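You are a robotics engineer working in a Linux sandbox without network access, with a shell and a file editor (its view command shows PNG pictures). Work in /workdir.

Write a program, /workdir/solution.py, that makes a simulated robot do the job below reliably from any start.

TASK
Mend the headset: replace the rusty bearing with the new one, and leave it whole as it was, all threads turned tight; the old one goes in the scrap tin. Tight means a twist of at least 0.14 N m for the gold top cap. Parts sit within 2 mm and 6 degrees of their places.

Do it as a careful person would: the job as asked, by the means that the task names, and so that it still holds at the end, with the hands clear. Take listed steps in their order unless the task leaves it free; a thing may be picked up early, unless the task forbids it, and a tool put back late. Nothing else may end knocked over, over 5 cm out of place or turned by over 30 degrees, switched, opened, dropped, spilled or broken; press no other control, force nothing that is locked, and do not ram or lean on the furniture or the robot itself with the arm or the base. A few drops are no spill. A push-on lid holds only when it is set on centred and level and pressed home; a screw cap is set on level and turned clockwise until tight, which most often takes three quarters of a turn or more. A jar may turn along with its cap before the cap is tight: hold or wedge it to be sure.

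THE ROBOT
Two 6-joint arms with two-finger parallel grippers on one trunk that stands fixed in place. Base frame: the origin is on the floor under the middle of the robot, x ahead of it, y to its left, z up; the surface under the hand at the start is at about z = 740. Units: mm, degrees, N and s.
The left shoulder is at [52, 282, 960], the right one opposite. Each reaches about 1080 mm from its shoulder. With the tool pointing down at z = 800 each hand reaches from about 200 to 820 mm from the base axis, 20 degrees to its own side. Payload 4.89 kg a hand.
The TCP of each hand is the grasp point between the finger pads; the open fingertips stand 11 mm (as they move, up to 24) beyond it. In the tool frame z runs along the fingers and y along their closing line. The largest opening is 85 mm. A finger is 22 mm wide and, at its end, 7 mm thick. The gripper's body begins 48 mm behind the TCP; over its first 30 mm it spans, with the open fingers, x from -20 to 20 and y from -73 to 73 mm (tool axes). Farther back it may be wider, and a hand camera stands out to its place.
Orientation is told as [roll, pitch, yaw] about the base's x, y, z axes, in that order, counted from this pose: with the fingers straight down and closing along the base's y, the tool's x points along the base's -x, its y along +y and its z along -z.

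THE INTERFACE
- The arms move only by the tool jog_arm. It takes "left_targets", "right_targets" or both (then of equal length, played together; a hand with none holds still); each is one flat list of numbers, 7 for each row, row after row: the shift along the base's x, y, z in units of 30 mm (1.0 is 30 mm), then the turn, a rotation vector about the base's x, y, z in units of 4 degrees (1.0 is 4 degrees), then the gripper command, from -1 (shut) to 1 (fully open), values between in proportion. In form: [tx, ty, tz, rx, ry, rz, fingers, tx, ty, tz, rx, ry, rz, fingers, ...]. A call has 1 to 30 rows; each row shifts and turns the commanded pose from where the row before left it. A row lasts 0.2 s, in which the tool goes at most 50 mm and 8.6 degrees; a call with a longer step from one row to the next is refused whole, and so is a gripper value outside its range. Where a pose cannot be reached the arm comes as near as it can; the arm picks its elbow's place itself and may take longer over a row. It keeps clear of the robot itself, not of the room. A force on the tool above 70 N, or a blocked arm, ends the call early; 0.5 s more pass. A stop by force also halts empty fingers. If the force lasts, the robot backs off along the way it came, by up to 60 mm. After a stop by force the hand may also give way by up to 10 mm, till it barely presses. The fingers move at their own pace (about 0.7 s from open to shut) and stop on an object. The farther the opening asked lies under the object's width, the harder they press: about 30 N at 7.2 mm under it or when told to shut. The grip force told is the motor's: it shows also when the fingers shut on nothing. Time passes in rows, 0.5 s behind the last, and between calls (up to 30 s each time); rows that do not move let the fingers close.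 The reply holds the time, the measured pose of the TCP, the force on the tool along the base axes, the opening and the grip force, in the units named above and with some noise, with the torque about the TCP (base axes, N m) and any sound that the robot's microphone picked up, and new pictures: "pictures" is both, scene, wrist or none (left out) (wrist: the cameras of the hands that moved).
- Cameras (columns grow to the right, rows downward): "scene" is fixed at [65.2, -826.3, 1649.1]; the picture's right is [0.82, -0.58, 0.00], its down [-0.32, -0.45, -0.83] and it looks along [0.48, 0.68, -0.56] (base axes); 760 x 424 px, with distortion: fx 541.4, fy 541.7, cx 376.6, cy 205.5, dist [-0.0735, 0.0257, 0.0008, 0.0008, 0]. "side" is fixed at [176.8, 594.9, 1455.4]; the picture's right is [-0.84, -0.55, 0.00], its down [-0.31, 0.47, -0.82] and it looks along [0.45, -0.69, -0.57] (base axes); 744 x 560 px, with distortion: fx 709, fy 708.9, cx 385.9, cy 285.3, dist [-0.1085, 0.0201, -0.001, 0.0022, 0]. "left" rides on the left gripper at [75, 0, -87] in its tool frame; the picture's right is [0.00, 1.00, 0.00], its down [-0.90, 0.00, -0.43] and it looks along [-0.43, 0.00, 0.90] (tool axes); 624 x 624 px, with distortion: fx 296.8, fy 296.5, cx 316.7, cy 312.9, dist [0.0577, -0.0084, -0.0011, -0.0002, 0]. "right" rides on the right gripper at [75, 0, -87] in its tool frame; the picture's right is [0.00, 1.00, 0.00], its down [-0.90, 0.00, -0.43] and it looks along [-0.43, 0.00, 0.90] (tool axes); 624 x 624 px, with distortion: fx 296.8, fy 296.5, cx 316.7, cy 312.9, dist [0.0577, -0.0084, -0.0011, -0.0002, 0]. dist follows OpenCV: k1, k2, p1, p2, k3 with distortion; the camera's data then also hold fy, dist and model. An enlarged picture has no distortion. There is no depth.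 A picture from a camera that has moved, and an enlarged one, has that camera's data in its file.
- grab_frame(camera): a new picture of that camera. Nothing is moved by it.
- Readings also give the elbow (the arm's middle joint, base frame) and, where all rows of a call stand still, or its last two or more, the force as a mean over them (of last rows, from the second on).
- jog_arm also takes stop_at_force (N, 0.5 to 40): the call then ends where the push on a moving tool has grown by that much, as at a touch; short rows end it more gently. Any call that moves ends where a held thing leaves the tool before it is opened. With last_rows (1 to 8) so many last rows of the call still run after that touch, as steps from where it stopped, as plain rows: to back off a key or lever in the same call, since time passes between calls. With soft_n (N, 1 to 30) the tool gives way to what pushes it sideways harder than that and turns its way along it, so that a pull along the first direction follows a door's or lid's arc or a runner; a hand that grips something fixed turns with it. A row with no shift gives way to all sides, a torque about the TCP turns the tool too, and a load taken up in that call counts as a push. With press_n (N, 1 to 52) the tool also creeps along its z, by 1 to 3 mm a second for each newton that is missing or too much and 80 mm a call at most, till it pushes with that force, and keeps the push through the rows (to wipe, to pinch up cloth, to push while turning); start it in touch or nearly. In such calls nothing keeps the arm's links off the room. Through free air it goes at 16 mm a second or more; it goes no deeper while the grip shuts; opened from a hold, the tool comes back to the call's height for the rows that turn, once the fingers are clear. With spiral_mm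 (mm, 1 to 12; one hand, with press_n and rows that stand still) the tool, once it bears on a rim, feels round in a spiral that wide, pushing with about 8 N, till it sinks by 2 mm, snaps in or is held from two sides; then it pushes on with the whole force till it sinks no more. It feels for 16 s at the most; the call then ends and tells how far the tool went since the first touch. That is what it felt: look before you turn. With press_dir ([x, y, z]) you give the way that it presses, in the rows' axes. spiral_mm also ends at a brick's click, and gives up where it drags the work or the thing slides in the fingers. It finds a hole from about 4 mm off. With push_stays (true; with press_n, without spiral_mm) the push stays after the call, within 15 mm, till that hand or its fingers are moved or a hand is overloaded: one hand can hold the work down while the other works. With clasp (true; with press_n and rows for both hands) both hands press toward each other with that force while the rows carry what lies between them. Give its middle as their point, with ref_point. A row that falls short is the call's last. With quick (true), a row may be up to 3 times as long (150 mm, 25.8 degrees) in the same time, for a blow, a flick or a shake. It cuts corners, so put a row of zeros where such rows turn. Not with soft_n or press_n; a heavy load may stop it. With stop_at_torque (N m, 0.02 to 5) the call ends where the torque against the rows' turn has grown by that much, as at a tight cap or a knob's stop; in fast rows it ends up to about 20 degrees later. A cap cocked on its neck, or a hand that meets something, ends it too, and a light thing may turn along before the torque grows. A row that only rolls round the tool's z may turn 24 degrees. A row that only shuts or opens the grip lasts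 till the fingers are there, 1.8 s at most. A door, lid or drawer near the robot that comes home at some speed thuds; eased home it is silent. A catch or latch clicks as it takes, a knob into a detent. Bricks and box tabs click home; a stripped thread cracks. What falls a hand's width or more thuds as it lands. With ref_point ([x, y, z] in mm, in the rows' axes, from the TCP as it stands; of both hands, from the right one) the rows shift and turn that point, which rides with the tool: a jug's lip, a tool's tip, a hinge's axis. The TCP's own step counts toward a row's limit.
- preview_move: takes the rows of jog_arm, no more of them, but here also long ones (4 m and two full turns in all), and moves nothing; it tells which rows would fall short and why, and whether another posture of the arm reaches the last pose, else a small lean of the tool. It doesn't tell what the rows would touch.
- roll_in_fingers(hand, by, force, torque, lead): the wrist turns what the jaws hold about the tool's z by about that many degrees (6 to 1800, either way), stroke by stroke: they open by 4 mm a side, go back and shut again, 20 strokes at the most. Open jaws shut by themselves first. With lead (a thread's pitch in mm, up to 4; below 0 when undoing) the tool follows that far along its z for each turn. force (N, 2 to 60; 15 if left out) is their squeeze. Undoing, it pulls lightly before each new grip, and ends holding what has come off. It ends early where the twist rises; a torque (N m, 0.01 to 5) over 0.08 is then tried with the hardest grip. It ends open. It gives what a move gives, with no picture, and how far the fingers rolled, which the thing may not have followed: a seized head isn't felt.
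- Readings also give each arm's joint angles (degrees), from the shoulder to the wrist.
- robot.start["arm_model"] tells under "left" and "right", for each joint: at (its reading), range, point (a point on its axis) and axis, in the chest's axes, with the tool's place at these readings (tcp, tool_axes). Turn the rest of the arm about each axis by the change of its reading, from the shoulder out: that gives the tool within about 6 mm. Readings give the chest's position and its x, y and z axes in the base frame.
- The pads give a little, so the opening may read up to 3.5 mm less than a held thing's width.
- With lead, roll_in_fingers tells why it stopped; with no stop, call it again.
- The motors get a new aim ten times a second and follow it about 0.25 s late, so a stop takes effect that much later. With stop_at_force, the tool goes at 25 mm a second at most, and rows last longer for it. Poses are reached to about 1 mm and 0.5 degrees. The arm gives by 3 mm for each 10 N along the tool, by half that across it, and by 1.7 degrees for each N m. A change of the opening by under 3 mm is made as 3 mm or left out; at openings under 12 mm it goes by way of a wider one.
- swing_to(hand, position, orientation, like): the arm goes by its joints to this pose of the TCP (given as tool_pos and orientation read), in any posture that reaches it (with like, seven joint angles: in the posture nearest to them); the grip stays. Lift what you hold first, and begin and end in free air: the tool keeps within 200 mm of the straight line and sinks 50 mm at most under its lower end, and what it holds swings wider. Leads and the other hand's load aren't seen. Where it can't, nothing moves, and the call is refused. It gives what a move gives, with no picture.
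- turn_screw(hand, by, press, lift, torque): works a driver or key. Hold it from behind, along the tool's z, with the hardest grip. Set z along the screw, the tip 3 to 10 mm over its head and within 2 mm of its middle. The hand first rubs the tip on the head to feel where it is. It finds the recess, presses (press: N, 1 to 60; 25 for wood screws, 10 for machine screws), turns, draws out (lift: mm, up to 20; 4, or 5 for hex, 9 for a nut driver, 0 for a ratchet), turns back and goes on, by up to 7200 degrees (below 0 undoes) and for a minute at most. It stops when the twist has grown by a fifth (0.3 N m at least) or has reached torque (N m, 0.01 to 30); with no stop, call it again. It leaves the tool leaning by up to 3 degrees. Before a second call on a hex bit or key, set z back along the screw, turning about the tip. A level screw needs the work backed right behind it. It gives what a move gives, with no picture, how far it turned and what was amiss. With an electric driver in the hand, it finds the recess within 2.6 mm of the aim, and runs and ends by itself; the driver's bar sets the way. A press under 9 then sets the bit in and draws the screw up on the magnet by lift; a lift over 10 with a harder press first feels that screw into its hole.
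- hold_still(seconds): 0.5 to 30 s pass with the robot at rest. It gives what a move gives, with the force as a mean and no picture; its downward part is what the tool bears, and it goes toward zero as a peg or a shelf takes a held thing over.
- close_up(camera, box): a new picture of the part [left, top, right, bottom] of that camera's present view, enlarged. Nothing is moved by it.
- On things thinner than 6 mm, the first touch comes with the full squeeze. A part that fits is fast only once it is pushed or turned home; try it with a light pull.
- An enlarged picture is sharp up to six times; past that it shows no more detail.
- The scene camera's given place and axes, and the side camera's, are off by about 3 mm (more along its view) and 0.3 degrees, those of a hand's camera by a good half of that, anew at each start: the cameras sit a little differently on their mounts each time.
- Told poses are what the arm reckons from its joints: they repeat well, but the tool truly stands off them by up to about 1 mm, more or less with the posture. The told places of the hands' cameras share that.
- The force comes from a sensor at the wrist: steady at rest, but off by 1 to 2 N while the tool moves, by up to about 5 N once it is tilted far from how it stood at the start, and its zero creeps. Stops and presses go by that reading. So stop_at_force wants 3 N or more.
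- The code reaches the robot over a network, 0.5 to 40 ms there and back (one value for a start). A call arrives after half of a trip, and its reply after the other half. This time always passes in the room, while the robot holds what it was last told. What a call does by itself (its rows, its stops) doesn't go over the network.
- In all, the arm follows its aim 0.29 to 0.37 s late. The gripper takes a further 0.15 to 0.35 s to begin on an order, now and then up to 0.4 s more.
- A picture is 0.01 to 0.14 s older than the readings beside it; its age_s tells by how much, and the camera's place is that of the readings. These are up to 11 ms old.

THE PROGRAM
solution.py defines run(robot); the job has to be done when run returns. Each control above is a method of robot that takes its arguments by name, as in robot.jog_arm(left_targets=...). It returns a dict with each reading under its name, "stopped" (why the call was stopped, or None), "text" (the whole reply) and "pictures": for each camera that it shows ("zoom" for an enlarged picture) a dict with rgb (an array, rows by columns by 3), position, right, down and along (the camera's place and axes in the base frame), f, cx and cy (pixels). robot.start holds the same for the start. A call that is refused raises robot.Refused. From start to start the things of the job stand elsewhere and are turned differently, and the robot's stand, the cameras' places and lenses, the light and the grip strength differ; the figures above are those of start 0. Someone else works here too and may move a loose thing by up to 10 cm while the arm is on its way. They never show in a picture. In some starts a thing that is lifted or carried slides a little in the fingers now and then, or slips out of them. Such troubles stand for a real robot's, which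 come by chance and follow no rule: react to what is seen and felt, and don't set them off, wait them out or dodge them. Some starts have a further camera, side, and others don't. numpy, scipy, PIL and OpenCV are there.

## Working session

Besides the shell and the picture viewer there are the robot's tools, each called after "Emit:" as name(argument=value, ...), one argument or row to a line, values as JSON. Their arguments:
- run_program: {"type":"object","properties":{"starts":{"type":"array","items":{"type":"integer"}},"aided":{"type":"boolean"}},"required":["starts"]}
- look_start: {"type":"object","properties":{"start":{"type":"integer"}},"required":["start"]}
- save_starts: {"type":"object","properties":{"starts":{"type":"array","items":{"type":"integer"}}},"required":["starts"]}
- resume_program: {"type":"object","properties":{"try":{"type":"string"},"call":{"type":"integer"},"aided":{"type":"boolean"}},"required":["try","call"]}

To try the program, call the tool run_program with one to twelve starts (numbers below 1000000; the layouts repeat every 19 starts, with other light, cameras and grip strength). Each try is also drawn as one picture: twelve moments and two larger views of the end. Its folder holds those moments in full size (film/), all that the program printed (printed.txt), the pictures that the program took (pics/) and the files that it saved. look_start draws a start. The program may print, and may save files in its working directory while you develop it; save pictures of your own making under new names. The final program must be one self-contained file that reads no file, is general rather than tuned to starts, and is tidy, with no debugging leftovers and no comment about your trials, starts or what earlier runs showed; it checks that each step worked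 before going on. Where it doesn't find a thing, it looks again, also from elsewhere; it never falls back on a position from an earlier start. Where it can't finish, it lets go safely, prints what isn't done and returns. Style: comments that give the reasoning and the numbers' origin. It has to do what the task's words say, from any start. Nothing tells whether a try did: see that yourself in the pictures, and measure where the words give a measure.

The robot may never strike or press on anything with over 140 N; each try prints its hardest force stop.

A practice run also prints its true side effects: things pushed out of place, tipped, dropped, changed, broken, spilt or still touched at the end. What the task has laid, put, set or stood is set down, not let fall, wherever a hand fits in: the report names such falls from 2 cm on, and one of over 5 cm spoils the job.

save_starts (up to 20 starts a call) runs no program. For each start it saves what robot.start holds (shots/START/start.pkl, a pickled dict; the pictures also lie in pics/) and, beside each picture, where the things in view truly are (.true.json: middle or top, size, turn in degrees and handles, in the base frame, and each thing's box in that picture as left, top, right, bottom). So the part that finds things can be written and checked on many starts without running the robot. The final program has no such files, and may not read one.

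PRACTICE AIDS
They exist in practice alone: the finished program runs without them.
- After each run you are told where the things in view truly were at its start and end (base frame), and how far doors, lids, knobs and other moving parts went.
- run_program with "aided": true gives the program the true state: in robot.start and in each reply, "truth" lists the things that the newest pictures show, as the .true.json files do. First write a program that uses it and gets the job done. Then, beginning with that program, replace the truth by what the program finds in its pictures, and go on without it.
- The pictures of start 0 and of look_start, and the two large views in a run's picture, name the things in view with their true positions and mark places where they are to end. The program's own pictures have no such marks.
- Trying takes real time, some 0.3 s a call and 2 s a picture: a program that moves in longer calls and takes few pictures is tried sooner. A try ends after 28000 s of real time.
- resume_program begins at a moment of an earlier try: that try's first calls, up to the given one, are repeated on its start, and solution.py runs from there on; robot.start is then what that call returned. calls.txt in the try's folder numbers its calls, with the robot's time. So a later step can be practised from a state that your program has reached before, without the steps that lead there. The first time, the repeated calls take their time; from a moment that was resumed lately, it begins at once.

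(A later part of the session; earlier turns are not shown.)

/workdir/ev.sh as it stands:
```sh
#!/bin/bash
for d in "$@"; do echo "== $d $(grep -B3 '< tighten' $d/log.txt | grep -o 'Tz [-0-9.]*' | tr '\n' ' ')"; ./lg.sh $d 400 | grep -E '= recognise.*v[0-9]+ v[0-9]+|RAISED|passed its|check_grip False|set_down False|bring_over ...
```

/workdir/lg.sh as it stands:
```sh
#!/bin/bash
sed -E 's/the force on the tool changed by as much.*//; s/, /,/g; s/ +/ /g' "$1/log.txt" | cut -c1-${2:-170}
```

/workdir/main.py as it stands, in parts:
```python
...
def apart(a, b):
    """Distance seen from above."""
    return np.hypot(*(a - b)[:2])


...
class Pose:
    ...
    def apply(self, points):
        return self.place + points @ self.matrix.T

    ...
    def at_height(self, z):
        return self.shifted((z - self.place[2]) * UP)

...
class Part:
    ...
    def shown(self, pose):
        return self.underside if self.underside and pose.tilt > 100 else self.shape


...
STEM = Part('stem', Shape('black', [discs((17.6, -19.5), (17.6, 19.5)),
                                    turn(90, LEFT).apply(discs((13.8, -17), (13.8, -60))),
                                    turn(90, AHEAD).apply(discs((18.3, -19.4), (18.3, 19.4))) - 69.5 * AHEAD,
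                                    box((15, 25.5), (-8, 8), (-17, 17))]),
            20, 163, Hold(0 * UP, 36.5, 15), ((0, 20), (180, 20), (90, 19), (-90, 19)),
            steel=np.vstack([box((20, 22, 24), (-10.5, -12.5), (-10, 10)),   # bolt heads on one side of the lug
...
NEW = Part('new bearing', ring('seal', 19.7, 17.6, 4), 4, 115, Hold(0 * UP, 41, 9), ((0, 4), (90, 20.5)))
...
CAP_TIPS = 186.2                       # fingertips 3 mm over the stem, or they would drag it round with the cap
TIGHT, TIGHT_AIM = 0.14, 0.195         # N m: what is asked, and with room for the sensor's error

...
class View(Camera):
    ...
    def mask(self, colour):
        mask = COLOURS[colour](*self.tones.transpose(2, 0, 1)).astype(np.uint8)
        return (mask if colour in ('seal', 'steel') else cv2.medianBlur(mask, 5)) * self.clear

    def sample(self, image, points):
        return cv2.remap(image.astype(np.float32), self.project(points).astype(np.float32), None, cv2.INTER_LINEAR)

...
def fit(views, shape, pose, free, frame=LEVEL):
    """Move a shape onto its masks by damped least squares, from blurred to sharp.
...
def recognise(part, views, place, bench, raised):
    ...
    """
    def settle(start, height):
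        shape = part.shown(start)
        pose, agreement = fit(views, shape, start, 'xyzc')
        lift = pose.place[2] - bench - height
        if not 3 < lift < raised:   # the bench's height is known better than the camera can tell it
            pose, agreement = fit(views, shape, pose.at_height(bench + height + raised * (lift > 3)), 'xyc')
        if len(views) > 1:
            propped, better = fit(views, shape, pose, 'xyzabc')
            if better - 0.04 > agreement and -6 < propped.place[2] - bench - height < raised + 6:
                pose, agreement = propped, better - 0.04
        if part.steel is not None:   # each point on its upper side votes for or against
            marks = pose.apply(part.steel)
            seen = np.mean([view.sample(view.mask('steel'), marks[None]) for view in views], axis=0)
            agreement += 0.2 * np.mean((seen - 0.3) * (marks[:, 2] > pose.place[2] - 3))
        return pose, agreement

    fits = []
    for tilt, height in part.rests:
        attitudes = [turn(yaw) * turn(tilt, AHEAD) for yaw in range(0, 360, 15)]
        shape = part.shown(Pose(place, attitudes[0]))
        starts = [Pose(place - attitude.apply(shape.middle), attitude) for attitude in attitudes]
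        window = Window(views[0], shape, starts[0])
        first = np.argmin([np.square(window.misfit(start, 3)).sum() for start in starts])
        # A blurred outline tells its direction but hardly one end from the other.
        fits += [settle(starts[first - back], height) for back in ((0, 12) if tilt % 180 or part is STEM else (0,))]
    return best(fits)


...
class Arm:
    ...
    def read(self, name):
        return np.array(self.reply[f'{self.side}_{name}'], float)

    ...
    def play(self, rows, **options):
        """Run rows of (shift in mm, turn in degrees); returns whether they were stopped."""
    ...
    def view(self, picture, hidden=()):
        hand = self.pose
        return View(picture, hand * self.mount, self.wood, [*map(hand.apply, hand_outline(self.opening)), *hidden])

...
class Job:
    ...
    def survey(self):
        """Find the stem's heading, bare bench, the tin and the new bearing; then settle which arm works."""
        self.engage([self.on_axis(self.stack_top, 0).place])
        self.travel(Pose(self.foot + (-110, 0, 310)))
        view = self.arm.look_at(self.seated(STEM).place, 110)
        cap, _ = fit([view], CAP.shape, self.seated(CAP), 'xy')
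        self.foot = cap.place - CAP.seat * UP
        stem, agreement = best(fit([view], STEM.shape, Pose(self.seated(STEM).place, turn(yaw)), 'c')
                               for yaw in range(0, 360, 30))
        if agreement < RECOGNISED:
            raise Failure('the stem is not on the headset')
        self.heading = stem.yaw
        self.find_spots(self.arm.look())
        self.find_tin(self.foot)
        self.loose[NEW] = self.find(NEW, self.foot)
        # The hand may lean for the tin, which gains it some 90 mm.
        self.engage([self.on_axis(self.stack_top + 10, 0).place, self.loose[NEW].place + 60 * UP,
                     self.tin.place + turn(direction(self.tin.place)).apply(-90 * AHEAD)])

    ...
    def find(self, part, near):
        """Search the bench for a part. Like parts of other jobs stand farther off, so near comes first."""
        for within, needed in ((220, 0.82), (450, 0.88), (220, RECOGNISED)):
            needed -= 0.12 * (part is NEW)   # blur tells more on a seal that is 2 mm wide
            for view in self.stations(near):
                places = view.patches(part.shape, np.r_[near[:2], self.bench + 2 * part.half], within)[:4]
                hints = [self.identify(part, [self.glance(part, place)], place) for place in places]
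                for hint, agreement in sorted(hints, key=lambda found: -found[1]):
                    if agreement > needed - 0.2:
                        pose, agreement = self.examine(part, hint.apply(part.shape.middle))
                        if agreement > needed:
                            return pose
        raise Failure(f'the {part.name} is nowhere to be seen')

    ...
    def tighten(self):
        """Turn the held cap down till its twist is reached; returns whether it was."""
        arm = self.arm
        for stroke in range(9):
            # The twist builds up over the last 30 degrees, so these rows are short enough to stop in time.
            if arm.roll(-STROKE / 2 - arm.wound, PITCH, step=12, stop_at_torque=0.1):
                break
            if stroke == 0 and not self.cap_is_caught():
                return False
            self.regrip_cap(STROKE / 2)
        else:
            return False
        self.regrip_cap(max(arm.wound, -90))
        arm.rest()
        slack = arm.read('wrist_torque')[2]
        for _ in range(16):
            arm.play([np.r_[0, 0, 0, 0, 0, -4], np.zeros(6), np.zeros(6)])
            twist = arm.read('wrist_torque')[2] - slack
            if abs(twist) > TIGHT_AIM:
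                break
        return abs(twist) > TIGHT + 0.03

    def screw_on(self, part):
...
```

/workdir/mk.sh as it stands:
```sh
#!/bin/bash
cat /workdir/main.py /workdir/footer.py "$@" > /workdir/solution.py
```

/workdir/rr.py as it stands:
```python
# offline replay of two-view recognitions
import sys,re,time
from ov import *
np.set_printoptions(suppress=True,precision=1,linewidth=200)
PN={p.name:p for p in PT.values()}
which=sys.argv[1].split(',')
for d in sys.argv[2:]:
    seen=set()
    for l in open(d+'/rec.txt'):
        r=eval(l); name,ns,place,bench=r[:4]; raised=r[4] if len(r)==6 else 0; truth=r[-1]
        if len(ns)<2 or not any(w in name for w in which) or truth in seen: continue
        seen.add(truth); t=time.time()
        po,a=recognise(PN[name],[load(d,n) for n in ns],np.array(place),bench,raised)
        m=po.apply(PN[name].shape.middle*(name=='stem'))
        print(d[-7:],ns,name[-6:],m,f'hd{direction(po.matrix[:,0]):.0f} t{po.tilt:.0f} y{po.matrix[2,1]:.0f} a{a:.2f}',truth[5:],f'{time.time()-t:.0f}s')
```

```bash
cd /workdir && for d in runs/023_start* runs/022_start*; do echo $d $(grep '= recognise new' $d/log.txt | grep -v -E 'v[0-9]+ v[0-9]+' | head -9 | sed -E 's/.*\(<\[ *([-0-9.]+) +([-0-9.]+) +([-0-9.]+) *\] yaw\S+ tilt([0-9]+)\S+ ([0-9.]+)\).*TRUE \[ *([-0-9.]+) +([-0-9.]+).*/\1 \2 \3 \4 \5 \6 \7/' | awk '{d=sqrt(($1-$6)^2+($2-$7)^2); printf "%s(d%.0f,z%.0f,t%s) ", $5, d, $3, $4}'); done; ./lg.sh runs/023_start63 150 | awk '$1>=322 && $1<=380' | grep -v -E '> |plan_grasp' | cut -c1-160 | head -50
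```

```text
runs/023_start57 0.93(d3,z766,t0) 0.93(d3,z766,t0) 0.20(d20,z760,t90) 0.67(d5,z753,t0) 0.91(d5,z765,t0) 0.95(d3,z766,t0) 0.93(d3,z766,t0) 0.29(d357,z760,t90) 0.15(d312,z760,t90)
runs/023_start58 0.93(d2,z762,t0) 0.94(d2,z763,t0) 0.67(d14,z744,t0) 0.92(d3,z762,t0) 0.95(d1,z762,t0) 0.22(d351,z760,t90) 0.94(d2,z762,t0) 0.22(d333,z760,t90) 0.62(d6,z744,t0)
runs/023_start59 0.94(d3,z762,t0) 0.92(d1,z764,t0)
runs/023_start60 0.93(d3,z765,t0) 0.93(d1,z764,t0)
runs/023_start61 0.93(d0,z762,t0)
runs/023_start62 0.93(d2,z765,t0) 0.93(d1,z762,t0)
runs/023_start63 0.93(d2,z762,t0) 0.93(d2,z762,t0) 0.93(d1,z764,t0) 0.58(d14,z760,t90) 0.90(d2,z764,t0) 0.93(d2,z764,t0) 0.91(d2,z764,t0) 0.95(d1,z763,t0) 0.05(d325,z765,t90)
runs/023_start64 0.93(d1,z766,t0) 0.93(d1,z763,t0)
runs/023_start65 0.93(d2,z761,t0) 0.93(d1,z764,t0)
runs/023_start66 0.93(d0,z762,t0)
runs/022_start35 0.93(d2,z765,t0) 0.93(d1,z764,t0) 0.94(d1,z744,t0)
runs/022_start36 0.92(d1,z763,t0) 0.94(d1,z763,t0) 0.93(d3,z764,t0) 0.75(d16,z744,t0) 0.92(d1,z764,t0) 0.90(d1,z765,t0) 0.94(d2,z763,t0) 0.93(d2,z764,t0) 0.22(d355,z760,t90)
runs/022_start43 0.92(d2,z762,t0) 0.93(d2,z762,t0) 0.93(d1,z744,t0)
 322.4 c216 . r 6 {'stop_at_force': 4} [555.5,-225.0,876.4] [0.0,0.1,0.5] F [-0.1,-0.2,0.6] Tz -0.01 w 44.9 j6 6.4 STOP stopped in row 6 (right hand):
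 323.2 c217 . r 1 [555.5,-225.0,876.4] [0.0,0.1,0.5] F [-0.1,-0.2,0.7] Tz -0.01 w 44.9 j6 6.4 
 325.0 c218 . r 1 [555.5,-225.0,877.2] [0.0,0.1,0.5] F [-0.6,-0.6,0.3] Tz -0.02 w 41.2 j6 6.5 
 328.8 c219 . r 16 {'stop_at_force': 20} [555.1,-225.1,953.5] [0.0,0.0,0.5] F [-0.9,-0.2,-0.9] Tz -0.03 w 41.2 j6 6.4 
 328.8 c219 < take_off 
 331.2 c221 . r 7 [632.5,-372.0,920.8] [-0.1,0.0,0.5] F [-0.3,-0.3,-0.2] Tz -0.01 w 41.2 j6 -9.1 
 333.0 c223 . r 3 [632.8,-371.8,815.8] [0.0,0.1,0.5] F [-0.4,0.2,0.0] Tz -0.02 w 11.2 j6 -9.1 STOP stopped in row 3 (right hand): the held thing left 
 333.0 c223 < set_down RAISED Slipped()
 333.0 c223 < scrap RAISED Slipped()
 334.6 c224 . r 1 [632.9,-371.9,815.8] [0.0,0.1,0.5] F [-0.1,-0.3,0.2] Tz -0.01 w 48.5 j6 -9.2 
 335.4 c225 . r 1 [632.7,-371.9,829.9] [0.0,0.1,0.5] F [-0.2,-0.4,-0.3] Tz -0.04 w 48.5 j6 -9.1 
 337.1 c226 . r 5 [632.6,-371.8,830.2] [0.0,0.1,0.5] F [-0.4,-0.5,-0.2] Tz -0.03 w 48.5 j6 -9.1 
 337.1 c226 < recover 
 339.1 c227 . r 7 [612.7,-371.8,1051.0] [-0.1,-0.3,0.0] F [-0.4,-0.3,-0.6] Tz -0.02 w 48.5 j6 -9.0 
 344.7 c233 . r 1 [612.8,-371.8,1050.8] [-0.1,-0.2,0.0] F [-0.3,-0.6,-0.5] Tz -0.02 w 85.1 j6 -9.0 
 346.3 c234 . r 5 [555.8,-330.6,964.9] [-0.3,-0.1,-34.9] F [-0.3,-0.8,0.2] Tz 0.0 w 85.1 j6 29.8 
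 348.8 c236 . r 9 [556.3,-434.4,964.9] [0.1,-0.1,34.9] F [-0.6,-0.1,0.0] Tz -0.02 w 85.1 j6 -52.3 
 353.0 c238 . r 1 [556.4,-434.4,964.7] [0.0,0.0,34.7] F [-0.7,0.1,-0.4] Tz 0.01 w 55.1 j6 -52.1 
 355.0 c239 . r 7 [629.5,-382.0,809.4] [0.0,0.1,30.3] F [-0.2,-0.8,0.3] Tz -0.03 w 55.1 j6 -40.1 
 356.2 c240 . r 3 {'stop_at_force': 8} [631.1,-383.0,795.0] [-0.1,0.1,30.3] F [-0.7,-0.4,-0.1] Tz 0.0 w 55.1 j6 -40.2 
 359.1 c241 . r 11 {'stop_at_force': 5} [631.2,-383.3,764.5] [-0.1,0.1,30.4] F [-0.7,-0.7,0.1] Tz 0.01 w 55.1 j6 -40.2 
 361.1 c242 . r 1 [630.7,-383.0,766.2] [0.0,-0.1,30.3] F [0.6,-0.4,3.7] Tz -0.02 w 41.6 j6 -40.2 
 362.5 c243 . r 4 [630.4,-383.0,809.4] [-0.1,0.0,30.4] F [-0.3,-0.3,-0.7] Tz -0.04 w 41.6 j6 -40.2 
 362.5 c243 < pick_up 
 365.9 c245 . r 13 [631.4,-373.6,918.2] [0.1,0.0,-29.5] F [0.0,-0.7,0.1] Tz -0.02 w 41.6 j6 20.5 
 367.4 c247 . r 3 [631.2,-374.1,813.0] [0.1,0.0,-29.4] F [-0.7,-0.4,-0.4] Tz -0.01 w 41.6 j6 20.4 
 369.6 c248 . r 8 {'stop_at_force': 8} [631.0,-374.3,772.4] [0.1,0.1,-29.4] F [-0.8,-0.4,0.2] Tz -0.02 w 41.6 j6 20.4 
 371.4 c249 . r 27 {'stop_at_force': 4} [631.6,-374.0,766.6] [0.1,0.1,-29.4] F [-0.4,-0.2,0.4] Tz -0.03 w 41.6 j6 20.4 STOP stopped in row 6 (right ha
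 372.7 c250 . r 1 [631.6,-374.0,766.6] [0.1,0.1,-29.4] F [-0.2,-0.9,0.3] Tz -0.03 w 46.5 j6 20.4 
 374.1 c251 . r 4 [631.2,-373.8,811.1] [0.1,0.1,-29.4] F [-0.5,-0.6,-0.9] Tz -0.04 w 46.5 j6 20.5 
 374.1 c251 < set_down True 
 375.3 c252 . r 3 [631.0,-375.3,918.0] [0.1,0.0,-29.4] F [-0.7,0.1,-0.8] Tz -0.05 w 46.5 j6 20.3 
 375.3 c253 < scrap True 
 375.3 c253 < carry 
 376.8 c254 . r 1 [631.1,-375.3,917.8] [0.1,0.1,-29.4] F [-1.1,-0.1,-0.6] Tz -0.04 w 55.4 j6 20.3 
 379.2 c255 . r 9 [538.3,-334.8,820.8] [0.0,-0.1,0.2] F [-0.5,-0.3,-0.1] Tz -0.02 w 55.4 j6 -6.1 
```

```bash
cd /workdir && python3 - <<'E'
s=open('main.py').read()
def rep(a,b):
    global s
    assert s.count(a)==1,(s.count(a),a)
    s=s.replace(a,b)
a=s.index("    def settle(start, height):"); b=s.index("    fits = []\n    for tilt, height in part.rests")
s=s[:a]+'''    def judge(pose, handicap=0.0):
        """The outline is shifted onto each view by itself, since the camera's told place is a little off."""
        agreement = np.mean([fit([view], part.shown(pose), pose, 'xy')[1] for view in views])
        if part.steel is not None:   # each point on its upper side votes for or against
            marks = pose.apply(part.steel)
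            seen = np.mean([view.sample(view.mask('steel'), marks[None]) for view in views], axis=0)
            agreement += 0.2 * np.mean((seen - 0.3) * (marks[:, 2] > pose.place[2] - 3))
        return pose, agreement - handicap

    def settle(start, height):
        shape = part.shown(start)
        pose, _ = fit(views, shape, start, 'xyzc')
        lift = pose.place[2] - bench - height
        if not 3 < lift < raised:   # the bench's height is known better than the camera can tell it
            pose, _ = fit(views, shape, pose.at_height(bench + height + raised * (lift > 3)), 'xyc')
        yield judge(pose)
        if len(views) > 1:   # it may also lean on something
            pose, _ = fit(views, shape, pose, 'xyzabc')
            if -6 < pose.place[2] - bench - height < raised + 6:
                yield judge(pose, 0.04)

'''+s[b:]
rep("""        fits += [settle(starts[first - back], height) for back in ((0, 12) if tilt % 180 or part is STEM else (0,))]
""","""        for back in (0, 12) if tilt % 180 or part is STEM else (0,):
            fits += settle(starts[first - back], height)
""")
rep("""            needed -= 0.12 * (part is NEW)   # blur tells more on a seal that is 2 mm wide
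""","")
open('main.py','w').write(s)
E
sed -i 's/or truth in seen/or (truth,ns[0]>60) in seen/; s/seen.add(truth)/seen.add((truth,ns[0]>60))/' rr.py
python3 rr.py new,cover,rusty,sleeve runs/023_start* runs/022_start* | cut -c1-120 &
python3 rr.py stem,cap runs/022_start* > /tmp/o.txt; wait; cat /tmp/o.txt
```

```text
start57 [8, 9] earing [588.9 -84.2 762. ] hd0 t0 y0 a0.88 [588. -87. 762.] yaw0.0 tilt0 3s
start57 [62, 63] earing [589.9 -84.  761.8] hd30 t2 y-0 a0.90 [588. -87. 762.] yaw0.0 tilt0 4s
start58 [12, 13] earing [ 888.2 -288.1  759.5] hd-1 t0 y0 a0.92 [ 888. -287.  762.] yaw0.0 tilt0 2s
start58 [73, 74] earing [ 887.9 -287.3  762. ] hd-0 t0 y0 a0.94 [ 888. -287.  762.] yaw0.0 tilt0 3s
start59 [8, 9] earing [ 638.4 -137.5  756.1] hd-105 t3 y0 a0.87 [ 638. -137.  762.] yaw0.0 tilt0 2s
start60 [8, 9] earing [587.6 114.9 766.8] hd-2 t0 y0 a0.93 [588. 113. 762.] yaw0.0 tilt0 2s
start61 [12, 13] earing [837.8 -37.  760.6] hd2 t0 y0 a0.95 [838. -37. 762.] yaw0.0 tilt0 5s
start61 [32, 33]  cover [650.8 -39.9 746. ] hd15 t0 y0 a0.98 [651. -40. 746.] yaw0.0 tilt0 3s
start62 [10, 11] earing [686.6 -86.5 764. ] hd2 t0 y0 a0.94 [688. -87. 762.] yaw0.0 tilt0 3s
start62 [33, 34]  cover [541.3 186.6 745.5] hd-0 t0 y0 a0.98 [542. 187. 746.] yaw30.0 tilt0 2s
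start63 [9, 10] earing [ 538.5 -335.5  760.8] hd-0 t0 y0 a0.93 [ 538. -337.  762.] yaw0.0 tilt0 3s
start63 [61, 62] earing [ 538.4 -335.3  761.3] hd2 t0 y0 a0.92 [ 538. -337.  762.] yaw0.0 tilt0 3s
start63 [81, 82] earing [ 629.9 -382.4  750.4] hd-1 t0 y0 a0.91 [ 631. -383.  748.] yaw4.0 tilt0 5s
start64 [10, 11] earing [637.7 262.3 763.4] hd-0 t0 y0 a0.92 [638. 263. 762.] yaw0.0 tilt0 3s
start65 [14, 15] earing [737.6 163.3 757.3] hd-0 t0 y0 a0.91 [738. 163. 762.] yaw0.0 tilt0 4s
start66 [10, 11] earing [688.1 -87.3 761.7] hd-1 t0 y0 a0.96 [688. -87. 762.] yaw0.0 tilt0 3s
start35 [14, 15] earing [788.  -88.1 761. ] hd1 t0 y0 a0.89 [788. -87. 762.] yaw0.0 tilt0 3s
start35 [39, 40]  cover [605.3 -83.  746.2] hd13 t0 y0 a0.98 [606. -82. 746.] yaw66.0 tilt0 3s
start35 [56, 57] sleeve [637.6 234.3 748. ] hd16 t0 y0 a0.96 [638. 235. 747.] yaw2.0 tilt0 3s
start35 [65, 66] earing [616.4 209.2 744.5] hd-2 t0 y0 a0.95 [617. 209. 744.] yaw11.0 tilt0 4s
start35 [72, 73] earing [788.  -87.3 761.3] hd1 t0 y0 a0.93 [788. -87. 762.] yaw0.0 tilt0 2s
start35 [78, 79] earing [ 594.2 -105.4  744.5] hd2 t0 y0 a0.92 [ 595. -105.  744.] yaw-4.0 tilt0 3s
start36 [13, 14] earing [737.9 261.5 761.8] hd1 t0 y0 a0.92 [738. 263. 762.] yaw0.0 tilt0 4s
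start36 [62, 63] earing [738.3 261.8 761.5] hd-0 t0 y0 a0.92 [738. 263. 762.] yaw0.0 tilt0 4s
start36 [89, 90]  cover [598.1 533.8 745.6] hd14 t180 y0 a0.96 [598. 533. 746.] yaw124.0 tilt180 4s
start36 [98, 99]  cover [569.6 207.7 745.6] hd15 t0 y0 a0.98 [569. 207. 746.] yaw-86.0 tilt0 3s
start36 [122, 123] sleeve [623.2 355.2 747.4] hd13 t0 y0 a0.96 [623. 355. 747.] yaw9.0 tilt0 5s
start36 [131, 132] earing [642.2 169.2 743.9] hd1 t0 y0 a0.94 [641. 168. 744.] yaw-39.0 tilt0 4s
start36 [140, 141] earing [538.  364.3 743.9] hd1 t0 y0 a0.92 [537. 363. 744.] yaw-44.0 tilt0 3s
start43 [11, 12] earing [687.9 -85.8 763.4] hd0 t0 y0 a0.95 [688. -87. 762.] yaw0.0 tilt0 2s
start43 [70, 71]  cover [502.3 139.5 746. ] hd3 t0 y0 a0.97 [502. 139. 746.] yaw-25.0 tilt0 3s
start43 [126, 127] sleeve [529.7  34.  753.9] hd81 t111 y1 a0.88 [530.  33. 753.] yaw14.0 tilt21 4s
start43 [132, 133] sleeve [566.5  28.3 747.8] hd12 t0 y0 a0.96 [566.  28. 747.] yaw30.0 tilt0 3s
start43 [142, 143] earing [581.5 245.7 744.3] hd13 t0 y0 a0.95 [581. 245. 744.] yaw-22.0 tilt0 4s
start43 [150, 151] earing [569.6 242.9 744.3] hd5 t0 y0 a0.93 [570. 242. 744.] yaw-52.0 tilt0 2s
start35 [28, 29] stem [ 654.1 -203.7  760.5] hd43 t0 y0 a0.95 mid [ 654. -203.  760.] yaw44.0 tilt0 8s
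start35 [47, 48] op cap [541.6 153.7 741.7] hd19 t0 y0 a0.99 [542. 154. 741.] yaw109.0 tilt0 4s
start36 [74, 75] stem [541.7 482.1 759.9] hd-0 t0 y0 a0.98 mid [540. 482. 760.] yaw0.0 tilt0 8s
start36 [81, 82] stem [616.6 520.5 759.9] hd59 t0 y0 a0.95 mid [615. 520. 760.] yaw59.0 tilt0 10s
start36 [107, 108] op cap [590.  559.3 749.6] hd-0 t180 y0 a1.13 [589. 559. 750.] yaw-6.0 tilt180 5s
start36 [114, 115] op cap [630.1 575.  741.1] hd-1 t0 y0 a0.99 [630. 574. 741.] yaw23.0 tilt0 5s
start43 [26, 27] stem [465.  -22.6 759.3] hd16 t90 y1 a0.84 mid [538. -31. 760.] yaw56.0 tilt90 19s
start43 [36, 37] stem [472.9 -85.3 760.3] hd14 t180 y0 a0.97 mid [471. -86. 760.] yaw194.0 tilt180 9s
start43 [44, 45] stem [476.5 -94.7 759.3] hd15 t90 y1 a0.92 mid [475. -95. 759.] yaw-75.0 tilt90 10s
start43 [50, 51] stem [476.5 -94.3 759.3] hd14 t90 y1 a0.93 mid [475. -95. 759.] yaw-74.0 tilt90 10s
start43 [59, 60] stem [508.2 -68.8 759.3] hd-180 t90 y1 a0.95 mid [506. -70. 759.] yaw92.0 tilt90 7s
start43 [77, 78] op cap [518.   35.1 741.5] hd11 t0 y0 a0.99 [518.  34. 741.] yaw70.0 tilt0 3s
start43 [83, 84] op cap [468.8  57.4 741.5] hd11 t0 y0 a0.99 [469.  57. 741.] yaw60.0 tilt0 3s
start43 [89, 90] op cap [500.3  22.9 750. ] hd0 t180 y0 a1.13 [500.  22. 750.] yaw-72.0 tilt180 4s
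```

```bash
cd /workdir && python3 - <<'E'
s=open('main.py').read()
def rep(a,b):
    global s
    assert s.count(a)==1,(s.count(a),a)
    s=s.replace(a,b)
rep("""        agreement = np.mean([fit([view], part.shown(pose), pose, 'xy')[1] for view in views])
""","""        shifted = [fit([view], part.shown(pose), pose, 'xy') for view in views]
        agreement = np.mean([overlap - apart(at.place, pose.place) / 100 for at, overlap in shifted])
""")
rep("< raised + 6:","< raised + 12:")
rep("""        self.loose[NEW] = self.find(NEW, self.foot)
""","""        self.loose[NEW] = self.find(NEW, self.foot)
        self.unsure.add(NEW)   # the camera's place is not yet gauged
""")
open('main.py','w').write(s)
E
for d in runs/023_start* runs/017_start*; do echo $d $(awk '/> tighten/{f=1} /< tighten/{f=0} f' $d/log.txt | tail -12 | grep ' \. ' | sed -E 's/.*\] \[[^,]*, [^,]*, ([-0-9.]+)\] F.*Tz ([-0-9.]+) w.*/\1:\2/'); done
```

```text
runs/023_start57 -136.3:0.02 -166.8:0.03 -167.0:0.03 -167.0:0.02 87.0:-0.12 87.7:0.03 87.2:0.02 87.2:0.02 87.2:0.01 87.2:0.02 83.4:0.21 79.6:0.23
runs/023_start58 -157.7:0.0 172.1:0.0 172.0:-0.01 171.9:-0.03 65.5:-0.16 66.1:-0.01 65.6:-0.01 65.6:-0.01 65.5:-0.02 65.5:-0.02 62.0:0.16 57.9:0.2
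runs/023_start59 -142.2:0.01 -172.2:0.0 -172.2:0.0 -172.2:0.01 81.6:-0.14 82.5:0.0 81.5:0.02 81.5:0.02 81.5:0.02 81.5:0.02 78.0:0.18 74.0:0.22
runs/023_start60 158.9:0.0 158.9:0.0 57.9:-0.09 57.8:0.01 57.8:0.0 57.8:0.01 57.8:0.01 57.8:0.01 54.2:0.12 50.4:0.15 46.4:0.2 42.4:0.24
runs/023_start61 150.5:-0.03 150.3:-0.03 150.3:-0.03 47.8:-0.13 48.4:-0.01 47.9:-0.02 47.9:-0.02 47.9:-0.03 47.9:-0.02 44.2:0.12 40.3:0.17 36.3:0.2
runs/023_start62 173.6:0.0 143.8:0.02 143.7:0.01 143.7:0.01 37.4:-0.16 38.1:0.01 37.2:0.01 37.2:-0.01 37.2:0.01 37.2:0.0 33.6:0.19 29.5:0.23
runs/023_start63 -158.1:0.0 -158.1:-0.03 172.0:-0.03 171.9:-0.03 171.9:-0.02 67.8:-0.18 68.3:-0.04 67.8:-0.04 67.8:-0.03 67.8:-0.03 67.8:-0.04 63.9:0.16
runs/023_start64 173.7:-0.02 173.5:0.0 173.5:-0.02 72.3:-0.12 72.3:-0.02 72.3:-0.01 72.3:-0.01 72.3:0.0 72.3:-0.01 68.5:0.14 64.4:0.16 60.6:0.19
runs/023_start65 -166.3:-0.01 164.2:0.0 164.2:-0.01 164.2:0.0 61.3:-0.12 62.2:0.0 61.4:0.0 61.3:0.0 61.3:-0.01 61.3:-0.01 57.8:0.15 53.9:0.19
runs/023_start66 144.1:0.01 143.8:0.02 143.8:0.02 43.4:-0.1 44.0:0.01 43.4:0.01 43.5:0.01 43.5:0.01 43.5:0.0 39.7:0.16 35.8:0.16 31.9:0.23
runs/017_start0 92.1:-0.12 92.1:-0.01 92.1:-0.02 92.1:-0.01 92.1:-0.01 92.1:0.0 88.5:0.11 84.7:0.16 80.6:0.18 76.7:0.23 72.6:0.22 69.1:0.39
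runs/017_start15 171.8:0.01 65.2:-0.14 65.8:0.01 65.1:0.02 65.1:0.01 65.1:0.01 65.1:0.02 61.2:0.2 57.4:0.24 53.5:0.22 49.3:0.24 45.8:0.46
runs/017_start20 172.6:0.0 172.6:0.0 172.6:0.0 5.3:-0.17 6.2:-0.01 5.2:-0.01 5.2:-0.01 5.2:-0.01 5.2:-0.01 1.6:0.17 -2.3:0.22 -6.2:0.24
runs/017_start26 174.1:-0.01 174.1:0.0 66.9:-0.17 67.4:-0.03 67.3:-0.02 67.3:-0.03 67.4:-0.01 67.4:-0.01 63.5:0.17 59.6:0.22 55.8:0.22 52.1:0.54
runs/017_start27 164.1:-0.01 62.7:-0.11 63.4:0.0 62.6:0.01 62.6:0.01 62.6:0.01 62.6:0.01 58.8:0.13 54.9:0.16 51.0:0.2 47.0:0.24 42.9:0.26
runs/017_start4 150.6:-0.02 150.5:-0.02 150.5:-0.01 49.1:-0.13 49.2:-0.01 49.2:-0.01 49.2:-0.01 49.2:-0.02 49.2:-0.01 45.8:0.15 41.8:0.19 37.7:0.23
```

```bash
cd /workdir && python3 - <<'E'
s=open('main.py').read()
def rep(a,b):
    global s
    assert s.count(a)==1,(s.count(a),a)
    s=s.replace(a,b)
rep("""        slack = arm.read('wrist_torque')[2]
        for _ in range(16):
            arm.play([np.r_[0, 0, 0, 0, 0, -4], np.zeros(6), np.zeros(6)])
            twist = arm.read('wrist_torque')[2] - slack
            if abs(twist) > TIGHT_AIM:
                break
        return abs(twist) > TIGHT + 0.03
""","""        slack, tight = arm.read('wrist_torque')[2], 0
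        for _ in range(16):
            arm.play([np.r_[0, 0, 0, 0, 0, -4], np.zeros(6), np.zeros(6)])
            tight += abs(arm.read('wrist_torque')[2] - slack) > TIGHT
            if tight == 2:   # one reading might be noise
                return True
        return False
""")
rep("""TIGHT, TIGHT_AIM = 0.14, 0.195         # N m: what is asked, and with room for the sensor's error""",
"""TIGHT = 0.14 + 0.05                    # N m: what is asked, and room for the sensor's error""")
open('main.py','w').write(s)
E
./mk.sh; python3 -c "import main"
```

```text
(no output)
```

Emit:
run_program(
  starts=[67,68,69,70,71,72,73,74,75],
  aided=true,
)

```text
start 67: the program ran to its end; ended at 452 s after 283 calls; force stops 0; side effects: none; picture: runs/024_start67/film.png
truly, at the start (base frame, mm): green head tube middle [555.0, 75.0, 815.0], turned -90.0 degrees; new bearing middle [538.0, -37.0, 762.0], turned -90.0 degrees; black bearing cover middle [555.0, 75.0, 862.0], turned -90.0 degrees; red steerer sleeve middle [555.0, 75.0, 875.0], turned -90.0 degrees; short black stem middle [523.0, 75.0, 903.0], turned -90.0 degrees; gold top cap middle [555.0, 75.0, 924.0], turned -90.0 degrees; scrap tin top [632.0, -90.0, 744.0], turned -96.0 degrees; black cog spacer middle [525.0, 360.0, 761.0], turned -90.0 degrees; black cog spacer middle [595.0, 360.0, 761.0], turned -90.0 degrees; black cog spacer middle [525.0, 430.0, 761.0], turned -90.0 degrees; gold base shim middle [595.0, 430.0, 761.0], turned -90.0 degrees; black cog spacer middle [665.0, 360.0, 761.0], turned -90.0 degrees; black cog spacer middle [665.0, 430.0, 761.0], turned -90.0 degrees; black cog spacer middle [525.0, 500.0, 761.0], turned -90.0 degrees; black cog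 spacer middle [595.0, 500.0, 761.0], turned -90.0 degrees; red lockring middle [755.0, 360.0, 760.0], turned -90.0 degrees
truly, at the end (base frame, mm): green head tube middle [555.0, 75.0, 815.0], turned -90.0 degrees; new bearing middle [555.0, 75.0, 855.0], turned -89.0 degrees; black bearing cover middle [555.0, 75.0, 862.0], turned -89.0 degrees; red steerer sleeve middle [555.0, 75.0, 876.0], turned -89.0 degrees; short black stem middle [523.0, 76.0, 903.0], turned -91.0 degrees; gold top cap middle [555.0, 75.0, 924.0], turned 41.0 degrees; rusty bearing middle [630.0, -89.0, 748.0], turned -90.0 degrees; scrap tin top [632.0, -90.0, 744.0], turned -96.0 degrees; scrap tin middle [632.0, -90.0, 754.0], turned -96.0 degrees; black cog spacer middle [525.0, 360.0, 761.0], turned -90.0 degrees
The headset is mended and the rusty bearing is in the tin.
t 452.5 calls 283 views 38 cpu 15

start 68: the program ran to its end; ended at 445 s after 283 calls; force stops 0; side effects: none; picture: runs/024_start68/film.png
truly, at the start (base frame, mm): green head tube middle [805.0, 125.0, 815.0], turned -90.0 degrees; new bearing middle [788.0, 13.0, 762.0], turned -90.0 degrees; black bearing cover middle [805.0, 125.0, 862.0], turned -90.0 degrees; red steerer sleeve middle [805.0, 125.0, 875.0], turned -90.0 degrees; short black stem middle [773.0, 125.0, 903.0], turned -90.0 degrees; gold top cap middle [805.0, 125.0, 924.0], turned -90.0 degrees; scrap tin top [875.0, -10.0, 744.0], turned -93.0 degrees
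truly, at the end (base frame, mm): green head tube middle [805.0, 125.0, 815.0], turned -90.0 degrees; new bearing middle [805.0, 125.0, 855.0], turned -90.0 degrees; black bearing cover middle [805.0, 125.0, 862.0], turned -90.0 degrees; red steerer sleeve middle [805.0, 125.0, 875.0], turned -90.0 degrees; short black stem middle [773.0, 125.0, 903.0], turned -91.0 degrees; gold top cap middle [805.0, 125.0, 924.0], turned 119.0 degrees; rusty bearing middle [874.0, -10.0, 748.0], turned -90.0 degrees; scrap tin top [875.0, -10.0, 744.0], turned -93.0 degrees; scrap tin middle [875.0, -10.0, 754.0], turned -93.0 degrees; black cog spacer middle [775.0, 410.0, 761.0], turned -90.0 degrees
The headset is mended and the rusty bearing is in the tin.
t 445.0 calls 283 views 39 cpu 15

start 69: the program ran to its end; ended at 453 s after 285 calls; force stops 0; side effects: none; picture: runs/024_start69/film.png
truly, at the start (base frame, mm): green head tube middle [555.0, 75.0, 815.0], turned -90.0 degrees; new bearing middle [538.0, -37.0, 762.0], turned -90.0 degrees; black bearing cover middle [555.0, 75.0, 862.0], turned -90.0 degrees; red steerer sleeve middle [555.0, 75.0, 875.0], turned -90.0 degrees; short black stem middle [523.0, 75.0, 903.0], turned -90.0 degrees; gold top cap middle [555.0, 75.0, 924.0], turned -90.0 degrees; scrap tin top [632.0, -91.0, 744.0], turned -93.0 degrees; black cog spacer middle [525.0, 360.0, 761.0], turned -90.0 degrees; black cog spacer middle [595.0, 360.0, 761.0], turned -90.0 degrees; black cog spacer middle [525.0, 430.0, 761.0], turned -90.0 degrees; gold base shim middle [595.0, 430.0, 761.0], turned -90.0 degrees; black cog spacer middle [665.0, 360.0, 761.0], turned -90.0 degrees; black cog spacer middle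 [665.0, 430.0, 761.0], turned -90.0 degrees; black cog spacer middle [525.0, 500.0, 761.0], turned -90.0 degrees; black cog spacer middle [595.0, 500.0, 761.0], turned -90.0 degrees; black cog spacer middle [665.0, 500.0, 761.0], turned -90.0 degrees
truly, at the end (base frame, mm): green head tube middle [555.0, 75.0, 815.0], turned -90.0 degrees; new bearing middle [555.0, 75.0, 855.0], turned -90.0 degrees; black bearing cover middle [555.0, 75.0, 862.0], turned -90.0 degrees; red steerer sleeve middle [555.0, 75.0, 875.0], turned -90.0 degrees; short black stem middle [523.0, 75.0, 903.0], turned -90.0 degrees; gold top cap middle [555.0, 75.0, 924.0], turned 123.0 degrees; rusty bearing middle [632.0, -91.0, 748.0], turned -90.0 degrees; scrap tin top [632.0, -91.0, 744.0], turned -93.0 degrees; scrap tin middle [632.0, -91.0, 754.0], turned -93.0 degrees; black cog spacer middle [525.0, 360.0, 761.0], turned -90.0 degrees
The headset is mended and the rusty bearing is in the tin.
t 453.2 calls 285 views 39 cpu 15

start 70: the program ran to its end; ended at 658 s after 391 calls; force stops 0; side effects: none; picture: runs/024_start70/film.png
truly, at the start (base frame, mm): green head tube middle [605.0, 25.0, 815.0], turned -90.0 degrees; new bearing middle [588.0, -87.0, 762.0], turned -90.0 degrees; black bearing cover middle [605.0, 25.0, 862.0], turned -90.0 degrees; red steerer sleeve middle [605.0, 25.0, 875.0], turned -90.0 degrees; short black stem middle [573.0, 25.0, 903.0], turned -90.0 degrees; gold top cap middle [605.0, 25.0, 924.0], turned -90.0 degrees; scrap tin top [679.0, -121.0, 744.0], turned -93.0 degrees; black cog spacer middle [575.0, 310.0, 761.0], turned -90.0 degrees; black cog spacer middle [645.0, 310.0, 761.0], turned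 -90.0 degrees
truly, at the end (base frame, mm): green head tube middle [605.0, 25.0, 815.0], turned -90.0 degrees; new bearing middle [605.0, 25.0, 855.0], turned -90.0 degrees; black bearing cover middle [605.0, 25.0, 862.0], turned -90.0 degrees; red steerer sleeve middle [605.0, 25.0, 875.0], turned -90.0 degrees; short black stem middle [573.0, 26.0, 903.0], turned -92.0 degrees; gold top cap middle [605.0, 25.0, 924.0], turned -1.0 degrees; rusty bearing middle [680.0, -121.0, 748.0], turned -90.0 degrees; scrap tin top [679.0, -121.0, 744.0], turned -93.0 degrees; scrap tin middle [679.0, -121.0, 754.0], turned -93.0 degrees; black cog spacer middle [575.0, 310.0, 761.0], turned -90.0 degrees
The headset is mended and the rusty bearing is in the tin.
t 657.6 calls 391 views 45 cpu 17

start 71: the program ran to its end; ended at 476 s after 283 calls; force stops 0; side effects: none; picture: runs/024_start71/film.png
truly, at the start (base frame, mm): green head tube middle [555.0, 75.0, 815.0], turned -90.0 degrees; new bearing middle [538.0, -37.0, 762.0], turned -90.0 degrees; black bearing cover middle [555.0, 75.0, 862.0], turned -90.0 degrees; red steerer sleeve middle [555.0, 75.0, 875.0], turned -90.0 degrees; short black stem middle [523.0, 75.0, 903.0], turned -90.0 degrees; gold top cap middle [555.0, 75.0, 924.0], turned -90.0 degrees; scrap tin top [630.0, -93.0, 744.0], turned -92.0 degrees; black cog spacer middle [525.0, 360.0, 761.0], turned -90.0 degrees; black cog spacer middle [595.0, 360.0, 761.0], turned -90.0 degrees; black cog spacer middle [665.0, 360.0, 761.0], turned -90.0 degrees; black cog spacer middle [525.0, 430.0, 761.0], turned -90.0 degrees; gold base shim middle [595.0, 430.0, 761.0], turned -90.0 degrees; black cog spacer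 middle [665.0, 430.0, 761.0], turned -90.0 degrees; black cog spacer middle [525.0, 500.0, 761.0], turned -90.0 degrees; red lockring middle [755.0, 360.0, 760.0], turned -90.0 degrees
truly, at the end (base frame, mm): green head tube middle [555.0, 75.0, 815.0], turned -90.0 degrees; new bearing middle [555.0, 75.0, 855.0], turned -90.0 degrees; black bearing cover middle [555.0, 75.0, 862.0], turned -90.0 degrees; red steerer sleeve middle [555.0, 75.0, 875.0], turned -90.0 degrees; short black stem middle [523.0, 75.0, 903.0], turned -90.0 degrees; gold top cap middle [555.0, 75.0, 924.0], turned 124.0 degrees; rusty bearing middle [630.0, -92.0, 748.0], turned -90.0 degrees; scrap tin top [630.0, -93.0, 744.0], turned -92.0 degrees; scrap tin middle [630.0, -93.0, 754.0], turned -92.0 degrees; black cog spacer middle [525.0, 360.0, 761.0], turned -90.0 degrees
The headset is mended and the rusty bearing is in the tin.
t 475.6 calls 283 views 38 cpu 15

start 72: the program ran to its end; ended at 468 s after 287 calls; force stops 0; side effects: none; picture: runs/024_start72/film.png
truly, at the start (base frame, mm): green head tube middle [555.0, -225.0, 815.0], turned -90.0 degrees; new bearing middle [538.0, -337.0, 762.0], turned -90.0 degrees; black bearing cover middle [555.0, -225.0, 862.0], turned -90.0 degrees; red steerer sleeve middle [555.0, -225.0, 875.0], turned -90.0 degrees; short black stem middle [523.0, -225.0, 903.0], turned -90.0 degrees; gold top cap middle [555.0, -225.0, 924.0], turned -90.0 degrees; scrap tin top [426.0, -217.0, 744.0], turned -129.0 degrees
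truly, at the end (base frame, mm): green head tube middle [555.0, -225.0, 815.0], turned -90.0 degrees; new bearing middle [555.0, -225.0, 855.0], turned -90.0 degrees; black bearing cover middle [555.0, -225.0, 862.0], turned -90.0 degrees; red steerer sleeve middle [555.0, -225.0, 875.0], turned -90.0 degrees; short black stem middle [523.0, -224.0, 903.0], turned -91.0 degrees; gold top cap middle [555.0, -225.0, 924.0], turned 125.0 degrees; rusty bearing middle [427.0, -216.0, 748.0], turned -90.0 degrees; scrap tin top [426.0, -217.0, 744.0], turned -129.0 degrees; scrap tin middle [426.0, -217.0, 754.0], turned -129.0 degrees; black cog spacer middle [525.0, 60.0, 761.0], turned -90.0 degrees
The headset is mended and the rusty bearing is in the tin.
t 468.3 calls 287 views 40 cpu 15

start 73: the program ran to its end; ended at 498 s after 303 calls; force stops 0; side effects: none; picture: runs/024_start73/film.png
truly, at the start (base frame, mm): green head tube middle [805.0, 25.0, 815.0], turned -90.0 degrees; new bearing middle [788.0, -87.0, 762.0], turned -90.0 degrees; black bearing cover middle [805.0, 25.0, 862.0], turned -90.0 degrees; red steerer sleeve middle [805.0, 25.0, 875.0], turned -90.0 degrees; short black stem middle [773.0, 25.0, 903.0], turned -90.0 degrees; gold top cap middle [805.0, 25.0, 924.0], turned -90.0 degrees; scrap tin top [665.0, 13.0, 744.0], turned 120.0 degrees; scrap tin middle [665.0, 13.0, 754.0], turned 120.0 degrees; black cog spacer middle [775.0, 310.0, 761.0], turned -90.0 degrees
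truly, at the end (base frame, mm): green head tube middle [805.0, 25.0, 815.0], turned -90.0 degrees; new bearing middle [805.0, 25.0, 855.0], turned -91.0 degrees; black bearing cover middle [805.0, 25.0, 862.0], turned -135.0 degrees; red steerer sleeve middle [805.0, 25.0, 875.0], turned -90.0 degrees; short black stem middle [773.0, 25.0, 903.0], turned -91.0 degrees; gold top cap middle [805.0, 25.0, 924.0], turned 127.0 degrees; rusty bearing middle [663.0, 10.0, 748.0], turned -90.0 degrees; scrap tin top [665.0, 13.0, 744.0], turned 120.0 degrees; scrap tin middle [665.0, 13.0, 754.0], turned 120.0 degrees; black cog spacer middle [775.0, 310.0, 761.0], turned -90.0 degrees
The headset is mended and the rusty bearing is in the tin.
t 498.4 calls 303 views 46 cpu 19

start 74: the program ran to its end; ended at 454 s after 284 calls; force stops 0; side effects: none; picture: runs/024_start74/film.png
truly, at the start (base frame, mm): green head tube middle [755.0, 375.0, 815.0], turned -90.0 degrees; new bearing middle [738.0, 263.0, 762.0], turned -90.0 degrees; black bearing cover middle [755.0, 375.0, 862.0], turned -90.0 degrees; red steerer sleeve middle [755.0, 375.0, 875.0], turned -90.0 degrees; short black stem middle [723.0, 375.0, 903.0], turned -90.0 degrees; gold top cap middle [755.0, 375.0, 924.0], turned -90.0 degrees; rusty bearing middle [755.0, 375.0, 855.0], turned -90.0 degrees; scrap tin top [820.0, 199.0, 744.0], turned -87.0 degrees
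truly, at the end (base frame, mm): green head tube middle [755.0, 375.0, 815.0], turned -90.0 degrees; new bearing middle [755.0, 375.0, 855.0], turned -91.0 degrees; black bearing cover middle [755.0, 375.0, 862.0], turned -90.0 degrees; red steerer sleeve middle [755.0, 375.0, 875.0], turned -90.0 degrees; short black stem middle [723.0, 375.0, 903.0], turned -90.0 degrees; gold top cap middle [755.0, 375.0, 924.0], turned 122.0 degrees; rusty bearing middle [822.0, 197.0, 748.0], turned -90.0 degrees; scrap tin top [820.0, 199.0, 744.0], turned -87.0 degrees; scrap tin middle [820.0, 199.0, 754.0], turned -87.0 degrees; black cog spacer middle [725.0, 660.0, 761.0], turned -90.0 degrees
The headset is mended and the rusty bearing is in the tin.
t 453.9 calls 284 views 39 cpu 15

start 75: the program ran to its end; ended at 459 s after 285 calls; force stops 0; side effects: none; picture: runs/024_start75/film.png
truly, at the start (base frame, mm): green head tube middle [555.0, 75.0, 815.0], turned -90.0 degrees; new bearing middle [538.0, -37.0, 762.0], turned -90.0 degrees; black bearing cover middle [555.0, 75.0, 862.0], turned -90.0 degrees; red steerer sleeve middle [555.0, 75.0, 875.0], turned -90.0 degrees; short black stem middle [523.0, 75.0, 903.0], turned -90.0 degrees; gold top cap middle [555.0, 75.0, 924.0], turned -90.0 degrees; scrap tin top [396.0, 20.0, 744.0], turned -78.0 degrees
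truly, at the end (base frame, mm): green head tube middle [555.0, 75.0, 815.0], turned -90.0 degrees; new bearing middle [555.0, 75.0, 855.0], turned -90.0 degrees; black bearing cover middle [555.0, 75.0, 862.0], turned -120.0 degrees; red steerer sleeve middle [555.0, 75.0, 876.0], turned -90.0 degrees; short black stem middle [523.0, 76.0, 903.0], turned -92.0 degrees; gold top cap middle [555.0, 75.0, 924.0], turned 127.0 degrees; rusty bearing middle [396.0, 18.0, 748.0], turned -105.0 degrees; scrap tin top [396.0, 20.0, 744.0], turned -78.0 degrees; scrap tin middle [396.0, 20.0, 754.0], turned -78.0 degrees; black cog spacer middle [525.0, 360.0, 761.0], turned -90.0 degrees
The headset is mended and the rusty bearing is in the tin.
t 459.4 calls 285 views 38 cpu 14
```

```bash
cd /workdir; ./ev.sh runs/024_start*
```

```text
== runs/024_start67 Tz 0.22 Tz 0.26 Tz 0.28 
 14.9 R new (<[537.4 -36.4 758.6] yaw-0.6 tilt0.0> 0.94) TRUE [538. -37. 762.] yaw0.0 tilt0
 213.5 R new (<[537.6 -36.5 761.1] yaw0.5 tilt0.0> 0.95) TRUE [538. -37. 762.] yaw0.0 tilt0
== runs/024_start68 Tz 0.18 Tz 0.21 Tz 0.23 
 15.3 R new (<[788.1 13.2 757.2] yaw3.8 tilt3.3> 0.86) TRUE [788. 13. 762.] yaw0.0 tilt0
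 213.5 R new (<[787.4 12.9 761.5] yaw0.4 tilt0.0> 0.95) TRUE [788. 13. 762.] yaw0.0 tilt0
== runs/024_start69 Tz 0.19 Tz 0.21 Tz 0.25 
 14.7 R new (<[539.9 -38.8 764. ] yaw0.6 tilt0.0> 0.94) TRUE [538. -37. 762.] yaw0.0 tilt0
 216.9 R new (<[537.9 -37.5 762.3] yaw-0.4 tilt0.0> 0.95) TRUE [538. -37. 762.] yaw0.0 tilt0
== runs/024_start70 Tz 0.03 Tz 0.03 Tz 0.02 Tz 0.21 Tz 0.23 Tz 0.28 Tz 0.23 Tz 0.27 Tz 0.27 
 14.6 R new (<[588. -86.7 764.3] yaw-0.7 tilt0.0> 0.94) TRUE [588. -87. 762.] yaw0.0 tilt0
 233.0 R new (<[588.9 -87.4 763.4] yaw1.8 tilt0.0> 0.95) TRUE [588. -87. 762.] yaw0.0 tilt0
 420.9 screw_on False 
== runs/024_start71 Tz 0.18 Tz 0.23 Tz 0.27 
 14.9 R new (<[539. -36. 759.7] yaw2.0 tilt0.0> 0.91) TRUE [538. -37. 762.] yaw0.0 tilt0
 224.0 R new (<[538.9 -36.4 761. ] yaw-0.3 tilt0.0> 0.93) TRUE [538. -37. 762.] yaw0.0 tilt0
== runs/024_start72 Tz 0.17 Tz 0.21 Tz 0.28 
 18.6 R new (<[ 538.1 -335.9 756.1] yaw2.0 tilt0.0> 0.91) TRUE [ 538. -337. 762.] yaw0.0 tilt0
 227.5 R new (<[ 538.1 -337.2 761. ] yaw0.2 tilt0.0> 0.93) TRUE [ 538. -337. 762.] yaw0.0 tilt0
== runs/024_start73 Tz 0.08 Tz 0.13 Tz 0.2 
 20.3 R new (<[788. -88.5 760.7] yaw-1.8 tilt0.0> 0.91) TRUE [788. -87. 762.] yaw0.0 tilt0
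 231.9 R new (<[788.1 -87.1 760.5] yaw0.2 tilt0.0> 0.93) TRUE [788. -87. 762.] yaw0.0 tilt0
 272.9 pick_up RAISED Slipped()
 285.3 R cov (<[580.7 -38.2 744.8] yaw17.0 tilt0.0> 0.98) TRUE [581. -37. 746.] yaw30.0 tilt0
== runs/024_start74 Tz 0.18 Tz 0.22 Tz 0.23 
 16.5 R new (<[738.3 260.9 763.6] yaw0.8 tilt0.0> 0.94) TRUE [738. 263. 762.] yaw0.0 tilt0
 214.9 R new (<[738.2 262.5 763.1] yaw1.1 tilt0.0> 0.96) TRUE [738. 263. 762.] yaw0.0 tilt0
== runs/024_start75 Tz 0.18 Tz 0.21 Tz 0.24 
 15.1 R new (<[539. -38.2 761.8] yaw2.7 tilt0.0> 0.93) TRUE [538. -37. 762.] yaw0.0 tilt0
 217.7 R new (<[538.9 -36.8 762.6] yaw1.0 tilt0.0> 0.95) TRUE [538. -37. 762.] yaw0.0 tilt0
```

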